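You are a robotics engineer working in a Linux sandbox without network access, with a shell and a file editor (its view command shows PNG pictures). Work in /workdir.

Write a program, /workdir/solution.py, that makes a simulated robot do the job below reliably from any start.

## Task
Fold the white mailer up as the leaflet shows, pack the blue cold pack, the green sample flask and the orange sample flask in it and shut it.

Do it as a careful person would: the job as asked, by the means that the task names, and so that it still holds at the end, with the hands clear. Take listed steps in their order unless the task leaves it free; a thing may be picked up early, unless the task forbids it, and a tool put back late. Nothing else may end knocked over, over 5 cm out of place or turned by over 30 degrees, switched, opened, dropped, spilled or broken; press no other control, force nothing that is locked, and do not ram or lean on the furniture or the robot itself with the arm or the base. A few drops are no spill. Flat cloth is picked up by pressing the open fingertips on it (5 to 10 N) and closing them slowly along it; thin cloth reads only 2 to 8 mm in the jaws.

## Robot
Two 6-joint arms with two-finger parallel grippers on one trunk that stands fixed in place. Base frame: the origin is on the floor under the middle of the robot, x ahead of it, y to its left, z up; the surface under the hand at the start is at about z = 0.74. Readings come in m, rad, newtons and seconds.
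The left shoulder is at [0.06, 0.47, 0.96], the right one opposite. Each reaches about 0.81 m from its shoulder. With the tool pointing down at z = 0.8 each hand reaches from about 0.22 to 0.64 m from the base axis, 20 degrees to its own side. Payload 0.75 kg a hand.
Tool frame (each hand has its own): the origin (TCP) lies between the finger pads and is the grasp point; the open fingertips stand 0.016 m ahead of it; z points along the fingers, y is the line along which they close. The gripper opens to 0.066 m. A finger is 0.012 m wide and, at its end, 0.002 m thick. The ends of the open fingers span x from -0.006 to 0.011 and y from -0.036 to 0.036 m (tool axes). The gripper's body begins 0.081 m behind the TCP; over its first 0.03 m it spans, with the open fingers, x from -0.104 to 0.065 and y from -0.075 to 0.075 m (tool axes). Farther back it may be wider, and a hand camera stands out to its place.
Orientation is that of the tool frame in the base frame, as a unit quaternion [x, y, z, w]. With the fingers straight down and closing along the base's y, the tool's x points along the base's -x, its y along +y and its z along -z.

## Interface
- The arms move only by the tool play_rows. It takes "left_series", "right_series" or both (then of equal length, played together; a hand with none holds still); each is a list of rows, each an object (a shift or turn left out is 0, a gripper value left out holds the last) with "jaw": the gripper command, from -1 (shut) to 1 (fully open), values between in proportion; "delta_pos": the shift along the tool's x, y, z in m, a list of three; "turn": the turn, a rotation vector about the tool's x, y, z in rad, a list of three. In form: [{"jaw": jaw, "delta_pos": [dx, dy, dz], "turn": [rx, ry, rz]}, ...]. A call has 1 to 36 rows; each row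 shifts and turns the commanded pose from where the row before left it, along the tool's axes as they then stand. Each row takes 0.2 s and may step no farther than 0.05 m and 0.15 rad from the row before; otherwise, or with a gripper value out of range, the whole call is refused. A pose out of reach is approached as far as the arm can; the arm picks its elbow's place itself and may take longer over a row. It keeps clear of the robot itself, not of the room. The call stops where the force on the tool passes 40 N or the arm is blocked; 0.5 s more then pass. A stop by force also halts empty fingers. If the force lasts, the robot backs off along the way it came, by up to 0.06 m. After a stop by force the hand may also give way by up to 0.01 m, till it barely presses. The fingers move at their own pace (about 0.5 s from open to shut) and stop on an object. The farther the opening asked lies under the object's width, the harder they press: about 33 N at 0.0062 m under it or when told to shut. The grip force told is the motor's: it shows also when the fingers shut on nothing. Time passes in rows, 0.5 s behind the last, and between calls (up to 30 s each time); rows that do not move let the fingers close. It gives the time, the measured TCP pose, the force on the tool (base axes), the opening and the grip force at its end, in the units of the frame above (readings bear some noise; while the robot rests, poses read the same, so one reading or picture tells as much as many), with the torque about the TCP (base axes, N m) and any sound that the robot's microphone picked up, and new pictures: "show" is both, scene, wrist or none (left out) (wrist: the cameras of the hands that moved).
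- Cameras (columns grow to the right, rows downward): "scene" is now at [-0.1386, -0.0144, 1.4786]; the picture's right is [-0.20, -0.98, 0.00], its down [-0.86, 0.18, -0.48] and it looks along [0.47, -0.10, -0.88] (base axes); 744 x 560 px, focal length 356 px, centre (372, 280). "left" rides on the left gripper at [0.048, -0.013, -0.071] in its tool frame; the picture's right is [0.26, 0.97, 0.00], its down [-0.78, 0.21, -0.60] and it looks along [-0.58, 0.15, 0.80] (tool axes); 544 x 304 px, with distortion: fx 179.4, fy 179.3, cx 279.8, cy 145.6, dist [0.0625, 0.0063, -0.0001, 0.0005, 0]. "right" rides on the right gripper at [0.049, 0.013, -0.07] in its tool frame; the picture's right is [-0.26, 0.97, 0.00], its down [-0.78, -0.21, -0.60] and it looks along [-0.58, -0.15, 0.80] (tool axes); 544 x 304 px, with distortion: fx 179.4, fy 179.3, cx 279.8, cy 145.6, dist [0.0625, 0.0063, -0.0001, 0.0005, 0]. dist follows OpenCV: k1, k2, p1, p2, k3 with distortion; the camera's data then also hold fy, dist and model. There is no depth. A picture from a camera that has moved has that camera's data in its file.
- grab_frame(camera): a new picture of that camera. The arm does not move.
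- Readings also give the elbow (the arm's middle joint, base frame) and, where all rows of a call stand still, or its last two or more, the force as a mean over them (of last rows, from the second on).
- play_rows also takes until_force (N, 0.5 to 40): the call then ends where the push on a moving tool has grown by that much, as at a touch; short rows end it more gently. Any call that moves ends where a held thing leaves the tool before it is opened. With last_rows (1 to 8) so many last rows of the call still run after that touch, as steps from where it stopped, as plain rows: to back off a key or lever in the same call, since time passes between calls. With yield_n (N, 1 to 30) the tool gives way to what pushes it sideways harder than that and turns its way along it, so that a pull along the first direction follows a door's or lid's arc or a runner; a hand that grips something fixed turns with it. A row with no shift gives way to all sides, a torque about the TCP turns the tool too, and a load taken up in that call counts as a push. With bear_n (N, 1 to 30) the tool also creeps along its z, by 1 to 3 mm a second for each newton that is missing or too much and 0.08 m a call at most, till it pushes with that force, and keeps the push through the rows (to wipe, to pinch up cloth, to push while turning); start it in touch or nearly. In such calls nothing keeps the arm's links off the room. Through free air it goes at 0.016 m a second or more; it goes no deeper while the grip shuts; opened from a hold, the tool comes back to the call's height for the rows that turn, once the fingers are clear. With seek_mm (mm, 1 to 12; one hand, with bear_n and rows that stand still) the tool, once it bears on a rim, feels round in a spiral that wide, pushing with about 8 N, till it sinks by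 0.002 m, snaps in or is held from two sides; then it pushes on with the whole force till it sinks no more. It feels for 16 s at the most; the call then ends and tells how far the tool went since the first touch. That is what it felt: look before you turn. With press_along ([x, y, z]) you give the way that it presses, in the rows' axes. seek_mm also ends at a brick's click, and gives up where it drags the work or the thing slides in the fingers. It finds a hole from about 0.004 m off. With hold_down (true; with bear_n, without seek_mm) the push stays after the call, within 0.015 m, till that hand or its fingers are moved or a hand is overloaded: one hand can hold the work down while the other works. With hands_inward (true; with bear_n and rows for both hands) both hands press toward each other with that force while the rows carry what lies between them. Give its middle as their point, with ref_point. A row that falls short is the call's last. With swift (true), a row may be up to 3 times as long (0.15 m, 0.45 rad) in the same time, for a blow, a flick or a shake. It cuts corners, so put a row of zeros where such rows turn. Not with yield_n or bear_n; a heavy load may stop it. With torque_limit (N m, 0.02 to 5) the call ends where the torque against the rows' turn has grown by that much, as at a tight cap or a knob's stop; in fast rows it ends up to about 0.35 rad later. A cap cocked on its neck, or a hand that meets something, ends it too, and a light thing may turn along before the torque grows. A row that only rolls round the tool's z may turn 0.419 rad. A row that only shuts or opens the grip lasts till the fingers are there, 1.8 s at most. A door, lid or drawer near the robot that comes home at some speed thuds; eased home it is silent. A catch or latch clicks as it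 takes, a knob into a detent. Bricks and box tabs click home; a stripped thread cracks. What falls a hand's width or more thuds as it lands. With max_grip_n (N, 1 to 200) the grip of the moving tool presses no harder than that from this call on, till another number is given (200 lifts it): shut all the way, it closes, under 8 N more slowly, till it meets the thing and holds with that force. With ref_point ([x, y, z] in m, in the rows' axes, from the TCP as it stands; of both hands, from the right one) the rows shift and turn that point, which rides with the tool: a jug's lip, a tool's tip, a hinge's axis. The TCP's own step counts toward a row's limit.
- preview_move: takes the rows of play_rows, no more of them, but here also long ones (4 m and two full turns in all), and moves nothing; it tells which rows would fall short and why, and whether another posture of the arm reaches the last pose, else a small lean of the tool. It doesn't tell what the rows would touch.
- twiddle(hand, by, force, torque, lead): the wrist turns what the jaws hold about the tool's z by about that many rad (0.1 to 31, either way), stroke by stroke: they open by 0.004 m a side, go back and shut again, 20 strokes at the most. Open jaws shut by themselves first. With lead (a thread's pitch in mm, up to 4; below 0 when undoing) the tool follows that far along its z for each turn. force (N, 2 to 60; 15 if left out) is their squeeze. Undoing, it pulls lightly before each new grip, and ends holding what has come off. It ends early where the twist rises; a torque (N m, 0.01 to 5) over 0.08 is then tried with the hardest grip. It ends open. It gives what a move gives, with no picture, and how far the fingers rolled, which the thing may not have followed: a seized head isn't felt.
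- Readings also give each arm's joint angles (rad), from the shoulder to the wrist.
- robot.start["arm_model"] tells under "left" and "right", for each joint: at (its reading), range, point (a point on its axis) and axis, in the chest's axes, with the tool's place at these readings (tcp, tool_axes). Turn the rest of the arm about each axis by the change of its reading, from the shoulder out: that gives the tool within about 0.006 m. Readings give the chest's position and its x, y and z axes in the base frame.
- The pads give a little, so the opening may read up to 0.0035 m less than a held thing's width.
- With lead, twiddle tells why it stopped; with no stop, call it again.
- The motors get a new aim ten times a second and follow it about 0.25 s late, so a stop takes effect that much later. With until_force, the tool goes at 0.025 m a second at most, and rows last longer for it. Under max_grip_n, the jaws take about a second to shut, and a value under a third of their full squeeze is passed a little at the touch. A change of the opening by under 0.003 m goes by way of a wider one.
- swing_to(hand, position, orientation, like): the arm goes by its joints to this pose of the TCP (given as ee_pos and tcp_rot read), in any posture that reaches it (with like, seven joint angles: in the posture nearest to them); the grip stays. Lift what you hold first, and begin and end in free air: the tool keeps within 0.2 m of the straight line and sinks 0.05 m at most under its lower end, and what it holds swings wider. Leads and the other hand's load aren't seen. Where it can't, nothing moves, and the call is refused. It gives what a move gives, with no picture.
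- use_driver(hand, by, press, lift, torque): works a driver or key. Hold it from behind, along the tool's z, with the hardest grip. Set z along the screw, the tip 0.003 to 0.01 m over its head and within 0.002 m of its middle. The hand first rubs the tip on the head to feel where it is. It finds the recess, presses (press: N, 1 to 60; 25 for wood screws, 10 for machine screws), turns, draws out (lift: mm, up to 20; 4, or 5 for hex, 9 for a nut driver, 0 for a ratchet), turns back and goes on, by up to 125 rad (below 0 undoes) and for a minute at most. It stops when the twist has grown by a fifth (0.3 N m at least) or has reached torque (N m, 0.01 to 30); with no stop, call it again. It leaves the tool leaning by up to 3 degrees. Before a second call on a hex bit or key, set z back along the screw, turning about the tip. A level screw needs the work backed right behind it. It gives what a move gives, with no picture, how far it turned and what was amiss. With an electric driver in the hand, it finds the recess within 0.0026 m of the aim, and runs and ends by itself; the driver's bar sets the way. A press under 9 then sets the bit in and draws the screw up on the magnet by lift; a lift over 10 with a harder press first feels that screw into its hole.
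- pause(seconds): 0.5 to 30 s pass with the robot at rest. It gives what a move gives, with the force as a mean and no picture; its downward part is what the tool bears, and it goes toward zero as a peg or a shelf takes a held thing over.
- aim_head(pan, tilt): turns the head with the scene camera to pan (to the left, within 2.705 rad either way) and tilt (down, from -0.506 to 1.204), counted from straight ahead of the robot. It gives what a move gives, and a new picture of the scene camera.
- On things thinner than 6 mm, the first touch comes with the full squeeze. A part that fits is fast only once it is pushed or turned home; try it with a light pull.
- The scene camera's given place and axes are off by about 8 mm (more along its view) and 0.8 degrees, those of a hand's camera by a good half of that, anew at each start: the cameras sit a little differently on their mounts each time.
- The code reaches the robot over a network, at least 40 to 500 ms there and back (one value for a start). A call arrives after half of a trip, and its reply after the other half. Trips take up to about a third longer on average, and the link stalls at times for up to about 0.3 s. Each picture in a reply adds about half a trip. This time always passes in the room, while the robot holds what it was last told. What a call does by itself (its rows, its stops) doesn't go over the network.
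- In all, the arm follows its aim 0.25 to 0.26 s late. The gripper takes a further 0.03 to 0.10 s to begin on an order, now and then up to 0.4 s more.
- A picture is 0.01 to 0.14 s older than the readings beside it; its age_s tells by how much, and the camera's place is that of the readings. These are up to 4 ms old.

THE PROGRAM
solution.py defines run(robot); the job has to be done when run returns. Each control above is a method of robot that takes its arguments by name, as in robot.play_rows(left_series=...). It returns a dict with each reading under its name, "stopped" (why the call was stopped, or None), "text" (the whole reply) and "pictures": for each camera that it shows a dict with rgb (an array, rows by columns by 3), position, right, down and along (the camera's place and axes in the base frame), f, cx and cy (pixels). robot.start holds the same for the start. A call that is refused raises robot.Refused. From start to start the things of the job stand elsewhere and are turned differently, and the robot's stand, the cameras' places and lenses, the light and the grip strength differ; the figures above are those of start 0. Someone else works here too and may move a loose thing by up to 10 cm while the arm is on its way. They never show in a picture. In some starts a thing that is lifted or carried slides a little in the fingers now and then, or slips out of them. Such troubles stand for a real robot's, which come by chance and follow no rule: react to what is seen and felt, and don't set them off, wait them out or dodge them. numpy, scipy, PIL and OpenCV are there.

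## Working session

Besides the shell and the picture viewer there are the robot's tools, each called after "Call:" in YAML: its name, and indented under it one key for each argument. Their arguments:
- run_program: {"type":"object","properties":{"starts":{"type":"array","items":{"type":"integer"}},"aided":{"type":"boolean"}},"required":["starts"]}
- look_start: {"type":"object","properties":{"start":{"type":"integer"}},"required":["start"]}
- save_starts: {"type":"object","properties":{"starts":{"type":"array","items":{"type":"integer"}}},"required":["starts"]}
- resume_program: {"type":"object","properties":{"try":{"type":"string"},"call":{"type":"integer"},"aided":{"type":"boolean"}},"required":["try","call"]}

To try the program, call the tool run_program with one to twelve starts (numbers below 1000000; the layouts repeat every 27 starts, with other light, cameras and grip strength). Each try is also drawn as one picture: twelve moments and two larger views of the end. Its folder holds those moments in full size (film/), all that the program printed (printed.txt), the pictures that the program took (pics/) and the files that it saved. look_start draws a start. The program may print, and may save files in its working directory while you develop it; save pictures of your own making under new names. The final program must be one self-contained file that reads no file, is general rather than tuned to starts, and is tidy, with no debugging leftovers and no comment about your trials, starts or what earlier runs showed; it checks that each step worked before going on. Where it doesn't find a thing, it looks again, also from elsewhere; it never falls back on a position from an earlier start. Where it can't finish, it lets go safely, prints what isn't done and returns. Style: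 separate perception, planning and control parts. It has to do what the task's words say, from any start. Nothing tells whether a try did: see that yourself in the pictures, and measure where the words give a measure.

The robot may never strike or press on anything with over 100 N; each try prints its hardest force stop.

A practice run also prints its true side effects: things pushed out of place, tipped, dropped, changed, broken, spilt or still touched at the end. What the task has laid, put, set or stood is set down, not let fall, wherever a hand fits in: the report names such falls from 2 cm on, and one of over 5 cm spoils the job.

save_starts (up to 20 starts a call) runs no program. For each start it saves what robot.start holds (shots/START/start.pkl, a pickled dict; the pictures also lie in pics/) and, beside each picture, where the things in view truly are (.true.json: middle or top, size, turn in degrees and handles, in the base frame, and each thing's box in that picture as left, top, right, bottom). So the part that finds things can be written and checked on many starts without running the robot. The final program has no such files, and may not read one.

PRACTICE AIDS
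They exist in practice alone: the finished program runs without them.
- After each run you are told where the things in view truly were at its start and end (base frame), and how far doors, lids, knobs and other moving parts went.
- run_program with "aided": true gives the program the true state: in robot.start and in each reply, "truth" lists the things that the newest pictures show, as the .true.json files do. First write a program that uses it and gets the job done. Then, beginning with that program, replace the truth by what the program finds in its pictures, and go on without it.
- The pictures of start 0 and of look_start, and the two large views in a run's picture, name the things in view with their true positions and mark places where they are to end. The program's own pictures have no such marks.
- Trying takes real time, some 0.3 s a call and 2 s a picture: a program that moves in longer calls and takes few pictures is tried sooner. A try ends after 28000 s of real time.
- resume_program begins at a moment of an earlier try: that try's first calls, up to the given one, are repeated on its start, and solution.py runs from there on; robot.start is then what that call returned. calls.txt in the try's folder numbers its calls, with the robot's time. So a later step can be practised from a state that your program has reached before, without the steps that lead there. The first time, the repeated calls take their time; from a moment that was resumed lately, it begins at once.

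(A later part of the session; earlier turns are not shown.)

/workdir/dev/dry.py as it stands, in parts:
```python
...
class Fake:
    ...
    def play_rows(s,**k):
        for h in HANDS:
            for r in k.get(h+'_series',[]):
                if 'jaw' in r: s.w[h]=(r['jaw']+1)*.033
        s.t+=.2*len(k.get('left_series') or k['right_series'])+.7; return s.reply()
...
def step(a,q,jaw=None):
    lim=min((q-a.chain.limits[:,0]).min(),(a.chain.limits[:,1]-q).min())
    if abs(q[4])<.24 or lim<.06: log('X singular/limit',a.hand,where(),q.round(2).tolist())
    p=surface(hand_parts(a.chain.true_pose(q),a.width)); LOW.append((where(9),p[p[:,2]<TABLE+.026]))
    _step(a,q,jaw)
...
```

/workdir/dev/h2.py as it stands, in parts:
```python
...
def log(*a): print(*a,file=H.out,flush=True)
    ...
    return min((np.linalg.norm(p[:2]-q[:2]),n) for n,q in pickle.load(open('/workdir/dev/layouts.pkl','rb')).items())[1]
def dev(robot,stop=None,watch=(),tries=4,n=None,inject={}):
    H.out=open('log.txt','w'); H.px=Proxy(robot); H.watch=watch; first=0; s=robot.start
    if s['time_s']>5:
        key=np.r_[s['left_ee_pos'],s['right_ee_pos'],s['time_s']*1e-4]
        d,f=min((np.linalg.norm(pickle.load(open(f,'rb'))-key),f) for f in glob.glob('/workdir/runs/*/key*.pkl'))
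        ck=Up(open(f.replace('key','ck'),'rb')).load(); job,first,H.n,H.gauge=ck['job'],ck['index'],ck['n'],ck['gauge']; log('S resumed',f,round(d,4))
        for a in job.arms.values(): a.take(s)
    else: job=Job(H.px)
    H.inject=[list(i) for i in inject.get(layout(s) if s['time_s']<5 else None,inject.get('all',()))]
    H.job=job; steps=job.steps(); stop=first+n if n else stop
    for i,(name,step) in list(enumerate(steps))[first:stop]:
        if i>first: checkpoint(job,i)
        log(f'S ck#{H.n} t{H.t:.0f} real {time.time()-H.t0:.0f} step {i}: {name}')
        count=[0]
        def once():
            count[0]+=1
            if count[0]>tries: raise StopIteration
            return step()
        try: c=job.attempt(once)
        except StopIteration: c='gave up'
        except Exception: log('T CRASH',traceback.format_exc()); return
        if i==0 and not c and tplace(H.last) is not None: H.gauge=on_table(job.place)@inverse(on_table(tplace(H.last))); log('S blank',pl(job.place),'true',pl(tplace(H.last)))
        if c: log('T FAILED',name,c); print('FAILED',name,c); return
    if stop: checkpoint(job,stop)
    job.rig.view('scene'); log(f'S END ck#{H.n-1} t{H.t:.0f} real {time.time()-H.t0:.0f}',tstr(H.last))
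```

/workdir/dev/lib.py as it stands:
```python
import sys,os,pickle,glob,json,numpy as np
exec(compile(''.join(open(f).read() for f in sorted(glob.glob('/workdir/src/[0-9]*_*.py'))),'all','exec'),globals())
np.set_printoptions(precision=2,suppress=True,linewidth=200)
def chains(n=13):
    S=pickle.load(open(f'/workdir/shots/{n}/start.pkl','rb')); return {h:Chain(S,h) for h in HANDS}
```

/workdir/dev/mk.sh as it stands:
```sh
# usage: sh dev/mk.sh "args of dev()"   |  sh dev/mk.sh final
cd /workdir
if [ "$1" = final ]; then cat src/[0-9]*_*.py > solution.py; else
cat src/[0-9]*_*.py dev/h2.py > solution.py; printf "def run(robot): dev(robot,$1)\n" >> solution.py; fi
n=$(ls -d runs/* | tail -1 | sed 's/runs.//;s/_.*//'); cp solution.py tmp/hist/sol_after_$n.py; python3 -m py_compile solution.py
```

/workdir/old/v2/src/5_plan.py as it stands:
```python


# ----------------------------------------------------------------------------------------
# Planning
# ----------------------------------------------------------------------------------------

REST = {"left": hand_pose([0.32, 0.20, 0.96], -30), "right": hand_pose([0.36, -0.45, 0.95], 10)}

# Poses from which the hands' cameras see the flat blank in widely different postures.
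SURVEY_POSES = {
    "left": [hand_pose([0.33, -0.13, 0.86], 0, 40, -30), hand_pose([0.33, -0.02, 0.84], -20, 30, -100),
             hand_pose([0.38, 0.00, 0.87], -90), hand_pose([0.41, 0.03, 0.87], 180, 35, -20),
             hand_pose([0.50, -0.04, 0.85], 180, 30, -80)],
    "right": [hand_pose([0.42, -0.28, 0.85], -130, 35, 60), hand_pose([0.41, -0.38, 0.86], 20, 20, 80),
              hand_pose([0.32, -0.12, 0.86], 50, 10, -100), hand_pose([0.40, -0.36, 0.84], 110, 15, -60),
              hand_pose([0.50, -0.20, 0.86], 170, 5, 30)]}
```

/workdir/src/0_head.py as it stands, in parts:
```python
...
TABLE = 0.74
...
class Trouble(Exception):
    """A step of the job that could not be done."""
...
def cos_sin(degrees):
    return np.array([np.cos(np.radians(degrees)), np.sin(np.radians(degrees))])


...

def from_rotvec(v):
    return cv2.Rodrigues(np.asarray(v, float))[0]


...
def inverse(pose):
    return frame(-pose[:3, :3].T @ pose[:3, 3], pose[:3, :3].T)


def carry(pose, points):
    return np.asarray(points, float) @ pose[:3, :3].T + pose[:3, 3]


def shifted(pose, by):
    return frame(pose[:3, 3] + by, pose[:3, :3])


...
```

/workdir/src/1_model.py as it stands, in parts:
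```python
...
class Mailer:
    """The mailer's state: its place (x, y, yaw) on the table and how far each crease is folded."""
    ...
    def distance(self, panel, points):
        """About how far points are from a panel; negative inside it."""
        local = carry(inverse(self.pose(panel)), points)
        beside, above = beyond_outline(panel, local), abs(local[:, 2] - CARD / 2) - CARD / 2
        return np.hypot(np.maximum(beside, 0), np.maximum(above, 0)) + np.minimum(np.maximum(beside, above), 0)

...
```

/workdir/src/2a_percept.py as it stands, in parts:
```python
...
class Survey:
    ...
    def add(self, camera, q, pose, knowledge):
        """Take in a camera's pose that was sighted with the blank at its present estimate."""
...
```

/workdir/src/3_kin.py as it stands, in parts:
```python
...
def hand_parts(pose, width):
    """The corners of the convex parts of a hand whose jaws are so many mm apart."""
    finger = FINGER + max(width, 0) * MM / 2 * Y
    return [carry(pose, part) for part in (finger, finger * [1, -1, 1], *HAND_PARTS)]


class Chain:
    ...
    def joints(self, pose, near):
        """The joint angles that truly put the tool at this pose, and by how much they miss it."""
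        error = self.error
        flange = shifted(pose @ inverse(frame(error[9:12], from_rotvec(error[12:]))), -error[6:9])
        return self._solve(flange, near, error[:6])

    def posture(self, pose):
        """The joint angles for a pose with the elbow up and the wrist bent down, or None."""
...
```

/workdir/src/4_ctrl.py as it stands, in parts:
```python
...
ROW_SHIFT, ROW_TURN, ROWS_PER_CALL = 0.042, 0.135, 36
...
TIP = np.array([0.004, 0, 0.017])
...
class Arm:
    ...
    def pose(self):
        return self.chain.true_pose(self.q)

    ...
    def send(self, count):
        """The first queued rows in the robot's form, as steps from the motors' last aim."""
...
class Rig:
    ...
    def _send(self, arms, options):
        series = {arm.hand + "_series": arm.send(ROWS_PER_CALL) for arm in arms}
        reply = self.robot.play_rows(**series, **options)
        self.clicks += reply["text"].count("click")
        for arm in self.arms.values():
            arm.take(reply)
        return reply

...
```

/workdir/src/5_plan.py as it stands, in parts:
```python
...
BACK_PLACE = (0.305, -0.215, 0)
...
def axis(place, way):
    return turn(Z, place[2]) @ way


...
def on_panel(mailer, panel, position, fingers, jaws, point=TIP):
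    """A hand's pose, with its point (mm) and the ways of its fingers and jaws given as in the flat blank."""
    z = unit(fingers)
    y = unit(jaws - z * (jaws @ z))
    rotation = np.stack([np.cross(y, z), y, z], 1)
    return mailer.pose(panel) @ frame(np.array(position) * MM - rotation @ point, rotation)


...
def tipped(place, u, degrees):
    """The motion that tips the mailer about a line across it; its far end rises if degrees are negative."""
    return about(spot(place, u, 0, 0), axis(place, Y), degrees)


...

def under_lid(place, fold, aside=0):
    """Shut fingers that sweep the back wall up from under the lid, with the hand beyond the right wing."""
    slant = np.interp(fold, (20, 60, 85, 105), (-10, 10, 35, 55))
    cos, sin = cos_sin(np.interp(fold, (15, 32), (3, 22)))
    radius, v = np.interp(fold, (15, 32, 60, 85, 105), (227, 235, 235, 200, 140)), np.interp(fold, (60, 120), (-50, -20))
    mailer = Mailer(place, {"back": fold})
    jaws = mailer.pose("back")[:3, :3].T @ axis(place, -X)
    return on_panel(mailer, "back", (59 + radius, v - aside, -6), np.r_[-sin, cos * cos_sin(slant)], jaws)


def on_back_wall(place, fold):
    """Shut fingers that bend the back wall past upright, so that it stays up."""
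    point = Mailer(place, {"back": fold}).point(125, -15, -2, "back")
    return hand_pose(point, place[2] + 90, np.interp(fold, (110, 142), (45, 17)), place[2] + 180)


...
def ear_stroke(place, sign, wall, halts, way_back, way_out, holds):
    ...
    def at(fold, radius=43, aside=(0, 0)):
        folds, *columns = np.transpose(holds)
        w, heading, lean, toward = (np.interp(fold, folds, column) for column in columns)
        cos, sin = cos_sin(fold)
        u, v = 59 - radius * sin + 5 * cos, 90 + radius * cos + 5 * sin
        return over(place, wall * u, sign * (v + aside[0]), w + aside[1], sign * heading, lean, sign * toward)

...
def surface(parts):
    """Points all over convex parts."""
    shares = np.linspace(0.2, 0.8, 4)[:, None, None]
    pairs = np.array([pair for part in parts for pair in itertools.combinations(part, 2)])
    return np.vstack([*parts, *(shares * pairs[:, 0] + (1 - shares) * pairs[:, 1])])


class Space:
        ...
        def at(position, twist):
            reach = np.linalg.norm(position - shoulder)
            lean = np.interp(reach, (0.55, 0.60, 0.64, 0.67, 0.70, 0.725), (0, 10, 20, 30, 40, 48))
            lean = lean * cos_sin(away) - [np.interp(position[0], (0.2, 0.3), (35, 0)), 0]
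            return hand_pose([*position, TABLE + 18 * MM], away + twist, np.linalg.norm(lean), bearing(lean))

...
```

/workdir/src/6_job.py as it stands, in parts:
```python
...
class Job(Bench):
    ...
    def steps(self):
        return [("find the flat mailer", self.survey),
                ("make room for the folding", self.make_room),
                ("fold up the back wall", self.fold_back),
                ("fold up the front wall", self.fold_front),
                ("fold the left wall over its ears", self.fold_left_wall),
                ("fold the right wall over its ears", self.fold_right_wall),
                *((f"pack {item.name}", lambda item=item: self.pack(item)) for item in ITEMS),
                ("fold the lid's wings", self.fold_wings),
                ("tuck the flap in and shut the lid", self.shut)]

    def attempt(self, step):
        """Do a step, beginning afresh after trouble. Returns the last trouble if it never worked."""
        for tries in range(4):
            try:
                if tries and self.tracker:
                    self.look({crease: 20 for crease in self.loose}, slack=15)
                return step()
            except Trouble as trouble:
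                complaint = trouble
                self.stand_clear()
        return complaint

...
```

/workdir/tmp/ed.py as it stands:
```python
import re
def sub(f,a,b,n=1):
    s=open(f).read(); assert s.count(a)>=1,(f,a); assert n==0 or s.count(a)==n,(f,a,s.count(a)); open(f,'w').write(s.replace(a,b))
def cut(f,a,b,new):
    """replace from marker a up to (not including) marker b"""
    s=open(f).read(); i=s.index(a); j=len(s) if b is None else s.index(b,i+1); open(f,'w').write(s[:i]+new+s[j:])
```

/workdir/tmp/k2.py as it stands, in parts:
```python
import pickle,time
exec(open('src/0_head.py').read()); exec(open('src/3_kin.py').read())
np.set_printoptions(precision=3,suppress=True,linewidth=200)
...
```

```bash
cd /workdir; cat > tmp/t.py <<'E'
exec(open('/workdir/dev/lib.py').read())
ch=chains()['right']; body=surface(hand_parts(np.eye(4),0)); print(ch.limits.T)
def ul(place,fold,slant,radius,v,inw):
    m=Mailer(place,{"back":fold}); jaws=m.pose("back")[:3,:3].T@axis(place,-X)
    c,s=cos_sin(inw)
    return on_panel(m,"back",(59+radius,v,-6),np.r_[-s,c*cos_sin(slant)],jaws)
q0=ch.posture(ul(BACK_PLACE,20,-10,225,-50,0))
for P in (BACK_PLACE,np.add(BACK_PLACE,(.006,.006,1.5))):
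 for fold,r,inw,sl in ((15,225,0,-10),(15,227,3,-10),(15,225,3,-14),(15,225,6,-16),(20,229,8,-10),(20,229,8,-14),(25,232,14,-8),(25,232,14,-12),(32,235,22,-4),(32,235,22,-9),(40,235,22,0)):
    print(fold,r,inw,sl,*[ch.joints(ul(P,fold,sl,r,v,inw),q0)[0] for v in (-50,-160)])
E
python3 tmp/t.py
```

```text
[[-3.05 -1.82  0.03 -3.05 -1.83 -3.05]
 [ 3.05  1.22  3.11  3.05  2.2   3.05]]
15 225 0 -10 [-0.02  1.11  1.21  1.47  1.43 -2.33] [-0.23  1.15  1.12  1.33  1.6  -2.3 ]
15 227 3 -10 [-0.01  1.14  1.13  1.42  1.47 -2.27] [-0.22  1.19  1.03  1.29  1.64 -2.25]
15 225 3 -14 [-0.01  1.09  1.19  1.38  1.4  -2.27] [-0.22  1.13  1.11  1.25  1.57 -2.26]
15 225 6 -16 [-0.    1.09  1.14  1.31  1.41 -2.21] [-0.21  1.13  1.06  1.19  1.58 -2.22]
20 229 8 -10 [-0.01  1.11  1.09  1.35  1.51 -2.19] [-0.21  1.16  0.99  1.24  1.69 -2.19]
20 229 8 -14 [-0.    1.06  1.14  1.31  1.45 -2.19] [-0.21  1.1   1.06  1.2   1.62 -2.19]
25 232 14 -8 [-0.    1.11  1.    1.29  1.6  -2.1 ] [-0.2   1.16  0.9   1.19  1.78 -2.1 ]
25 232 14 -12 [ 0.    1.06  1.06  1.25  1.54 -2.1 ] [-0.2   1.1   0.97  1.15  1.71 -2.11]
32 235 22 -4 [ 0.01  1.11  0.89  1.22  1.72 -1.98] [-0.18  1.15  0.79  1.14  1.9  -2.  ]
32 235 22 -9 [ 0.01  1.04  0.98  1.17  1.64 -1.98] [-0.18  1.08  0.89  1.08  1.82 -2.02]
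40 235 22 0 [ 0.01  0.98  1.05  1.22  1.71 -2.02] [-0.19  1.02  0.97  1.13  1.89 -2.05]
15 225 0 -10 [ 0.01  1.15  1.13  1.46  1.44 -2.28] [-0.2   1.19  1.03  1.33  1.61 -2.25]
15 227 3 -10 [ 0.01  1.18  1.04  1.41  1.48 -2.21] [-0.19  1.22  0.93  1.3   1.65 -2.19]
15 225 3 -14 [ 0.02  1.13  1.1   1.37  1.42 -2.22] [-0.19  1.17  1.01  1.25  1.59 -2.21]
15 225 6 -16 [ 0.02  1.14  1.05  1.31  1.43 -2.16] [-0.18  1.18  0.95  1.2   1.6  -2.17]
20 229 8 -10 [ 0.01  1.16  0.99  1.35  1.53 -2.14] [-0.18  1.21  0.88  1.25  1.7  -2.13]
20 229 8 -14 [ 0.02  1.11  1.05  1.31  1.46 -2.14] [-0.18  1.15  0.95  1.2   1.64 -2.14]
25 232 14 -8 [ 0.02  1.16  0.89  1.29  1.62 -2.04] [-0.17  1.22  0.77  1.21  1.8  -2.04]
25 232 14 -12 [ 0.03  1.11  0.96  1.25  1.55 -2.04] [-0.17  1.16  0.86  1.16  1.73 -2.06]
32 235 22 -4 [ 0.03  1.17  0.75  1.23  1.74 -1.91] [-0.15  1.22  0.62  1.17  1.93 -1.92]
32 235 22 -9 [ 0.04  1.09  0.86  1.17  1.66 -1.93] [-0.15  1.14  0.76  1.1   1.85 -1.96]
40 235 22 0 [ 0.03  1.03  0.94  1.23  1.73 -1.97] [-0.16  1.08  0.85  1.15  1.92 -1.99]
```

```bash
cd /workdir; cat > tmp/e.py <<'E'
exec(open('/workdir/tmp/ed.py').read())
cut('src/5_plan.py','def under_lid(','def on_back_wall(','''def under_lid(place, fold, aside=0):
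    """Shut fingers that sweep the back wall up from under the lid, with the hand beyond the right wing."""
    holds = [(15, 225, -50, -13, 1), (22, 229, -50, -14, 11), (32, 235, -50, -9, 22), (60, 235, -50, 10, 22),
             (85, 200, -38, 35, 22), (105, 140, -28, 55, 22)]
    radius, v, slant, inward = blend(fold, holds)
    cos, sin = cos_sin(inward)
    mailer = Mailer(place, {"back": fold})
    jaws = mailer.pose("back")[:3, :3].T @ axis(place, -X)
    return on_panel(mailer, "back", (59 + radius, v - aside, -6), np.r_[-sin, cos * cos_sin(slant)], jaws)


''')
sub('src/0_head.py','def from_rotvec(v):','''def blend(at, table):
    """The values between the rows of a table, where its first column reads at."""
    first, *columns = np.transpose(table)
    return [np.interp(at, first, column) for column in columns]


def from_rotvec(v):''')
sub('src/5_plan.py','''        folds, *columns = np.transpose(holds)
        w, heading, lean, toward = (np.interp(fold, folds, column) for column in columns)
''','''        w, heading, lean, toward = blend(fold, holds)
''')
E
python3 tmp/e.py; cat > tmp/t.py <<'E'
exec(open('/workdir/dev/lib.py').read())
ch=chains()['right']; body=surface(hand_parts(np.eye(4),0))
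def states(pose):
    tip=carry(pose,TIP); out=[]
    for tilt,lid in ((0,6),(5,10),(9,12)):
        T=tipped(BACK_PLACE,-134,-tilt)
        def h(B): return carry(inverse(T@Mailer(BACK_PLACE,{'back':B,'lid':lid}).pose('lid')),tip)[2]+.006
        try: B=optimize.brentq(h,-25,130)
        except Exception: out.append(np.nan); continue
        m=Mailer(BACK_PLACE,{'back':B,'lid':lid}); out.append(min(m.distance(p,carry(inverse(T)@pose,body)).min()*1e3 for p in('right wing',)))
    return np.array(out)
for d in ((0,0,0),(.012,0,0),(0,.012,0),(.008,0.008,4),(.008,-.008,-4)):
  P=np.array(BACK_PLACE)+d; print(P)
  bad=[(f,a) for f in (15,20,25,30,40,50,60,72,85,100) for a in (0,70) if ch.posture(under_lid(P,f,a)) is None]
  q0=ch.posture(under_lid(BACK_PLACE,20))
  print(' unreachable',bad,ch.posture(shifted(under_lid(P,15,110),.04*Z)),max(ch.joints(under_lid(P,f,a),q0)[0][1] for f,a in ((15,60),(15,0),(20,0),(25,0),(30,0))))
for fold in (15,20,25,30,45,60,72,85,93,100):
    p=under_lid(BACK_PLACE,fold); print(fold,states(p).round(),ch.posture(p),round((carry(p,body)[:,2].min()-TABLE)*1e3))
E
python3 tmp/t.py
```

```text
[ 0.3  -0.21  0.  ]
 unreachable [] [-0.22  1.02  1.19  1.29  1.58 -2.25] 1.097293852305899
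[ 0.32 -0.21  0.  ]
 unreachable [] [-0.22  1.06  1.11  1.29  1.58 -2.2 ] 1.133469136491819
[ 0.3 -0.2  0. ]
 unreachable [] [-0.2   1.02  1.21  1.3   1.56 -2.25] 1.0933293801308586
[ 0.31 -0.21  4.  ]
 unreachable [(15, 0), (15, 70), (20, 0), (20, 70), (25, 0), (25, 70), (30, 0), (30, 70)] [-0.16  1.12  0.98  1.28  1.61 -2.14] 1.1847474331656016
[ 0.31 -0.22 -4.  ]
 unreachable [] [-0.28  0.99  1.27  1.29  1.55 -2.28] 1.0671178943258295
15 [14. 11.  7.] [-0.01  1.09  1.23  1.43  1.4  -2.31] 14
20 [24. 20. 17.] [-0.    1.06  1.15  1.32  1.46 -2.19] 39
25 [34. 30. 26.] [ 0.    1.05  1.07  1.24  1.53 -2.1 ] 61
30 [37. 31. 31.] [ 0.01  1.04  1.    1.19  1.61 -2.02] 81
45 [37. 31. 25.] [ 0.01  0.87  1.19  1.2   1.67 -2.05] 127
60 [37. 28. 19.] [ 0.02  0.71  1.39  1.19  1.72 -2.08] 163
72 [25. 16. 10.] [ 0.05  0.63  1.52  1.12  1.77 -2.12] 169
85 [17. 13. 13.] [ 0.12  0.55  1.63  0.99  1.77 -2.09] 169
93 [17. 17. 17.] [ 0.17  0.52  1.69  0.9   1.71 -2.04] 155
100 [22. 22. 23.] [ 0.23  0.51  1.73  0.81  1.64 -1.95] 143
```

```bash
cd /workdir; cat > tmp/e.py <<'E'
exec(open('/workdir/tmp/ed.py').read())
sub('src/4_ctrl.py','''        series = {arm.hand + "_series": arm.send(ROWS_PER_CALL) for arm in arms}
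        reply = self.robot.play_rows(**series, **options)
''','''        aims = [arm.sent_q for arm in arms]
        series = {arm.hand + "_series": arm.send(ROWS_PER_CALL) for arm in arms}
        try:
            reply = self.robot.play_rows(**series, **options)
        except self.robot.Refused as refusal:
            for arm, aim in zip(arms, aims):
                arm.sent_q = aim
            raise Trouble(f"a move was refused ({refusal})") from refusal
''')
sub('src/6_job.py','''                ("fold up the back wall", self.fold_back),''','''                ("take hold of the blank", self.take_handle),
                ("fold up the back wall", self.fold_back),''')
sub('src/6_job.py','for tries in range(4):\n            try:\n                if tries and','for tries in range(5):\n            try:\n                if tries and')
sub('src/6_job.py','''            except Trouble as trouble:
                complaint = trouble''','''            except (Trouble, ArithmeticError, ValueError, cv2.error) as trouble:
                complaint = trouble''')
sub('dev/h2.py','tries=4,n=None','tries=5,n=None')
sub('dev/h2.py','''            return step()
        try: c''','''            try: return step()
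            except (ArithmeticError,ValueError,cv2.error): log('T NUMERIC',traceback.format_exc()); raise
        try: c''')
E
python3 tmp/e.py; sh dev/mk.sh "watch=('lock_wall','flick_left_end'),inject={1:[('lock_wall',4,'left'),('lock_wall',4,'right')]}"; timeout 500 python3 dev/dry.py 13 2>&1 | tail -15 | cut -c1-200
```

```text
S ck#40 t63 real 2 step 3: fold up the back wall
X singular/limit left fold_back [1.02, 0.51, 1.9, 1.4, 0.22, -0.36]
X singular/limit left fold_back [1.07, 0.47, 1.94, 1.61, 0.12, -0.59]
X singular/limit left fold_back [1.02, 0.51, 1.9, 1.4, 0.22, -0.36]
S ck#60 t99 real 3 step 4: fold up the front wall
S ck#74 t122 real 4 step 5: fold the left wall over its ears
S ck#133 t224 real 7 step 6: fold the right wall over its ears
S ck#189 t316 real 9 step 7: pack the blue cold pack
I drag the blue cold pack left (415 115 11.0) (380 -20 11.0)
S ck#210 t367 real 11 step 8: pack the green sample flask
I drag the green sample flask left (520 50 -65.0) (380 -20 -65.0)
S ck#226 t411 real 14 step 9: pack the orange sample flask
S ck#241 t449 real 15 step 10: fold the lid's wings
S ck#263 t489 real 16 step 11: tuck the flap in and shut the lid
S END ck#289 t542 real 18 -
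```

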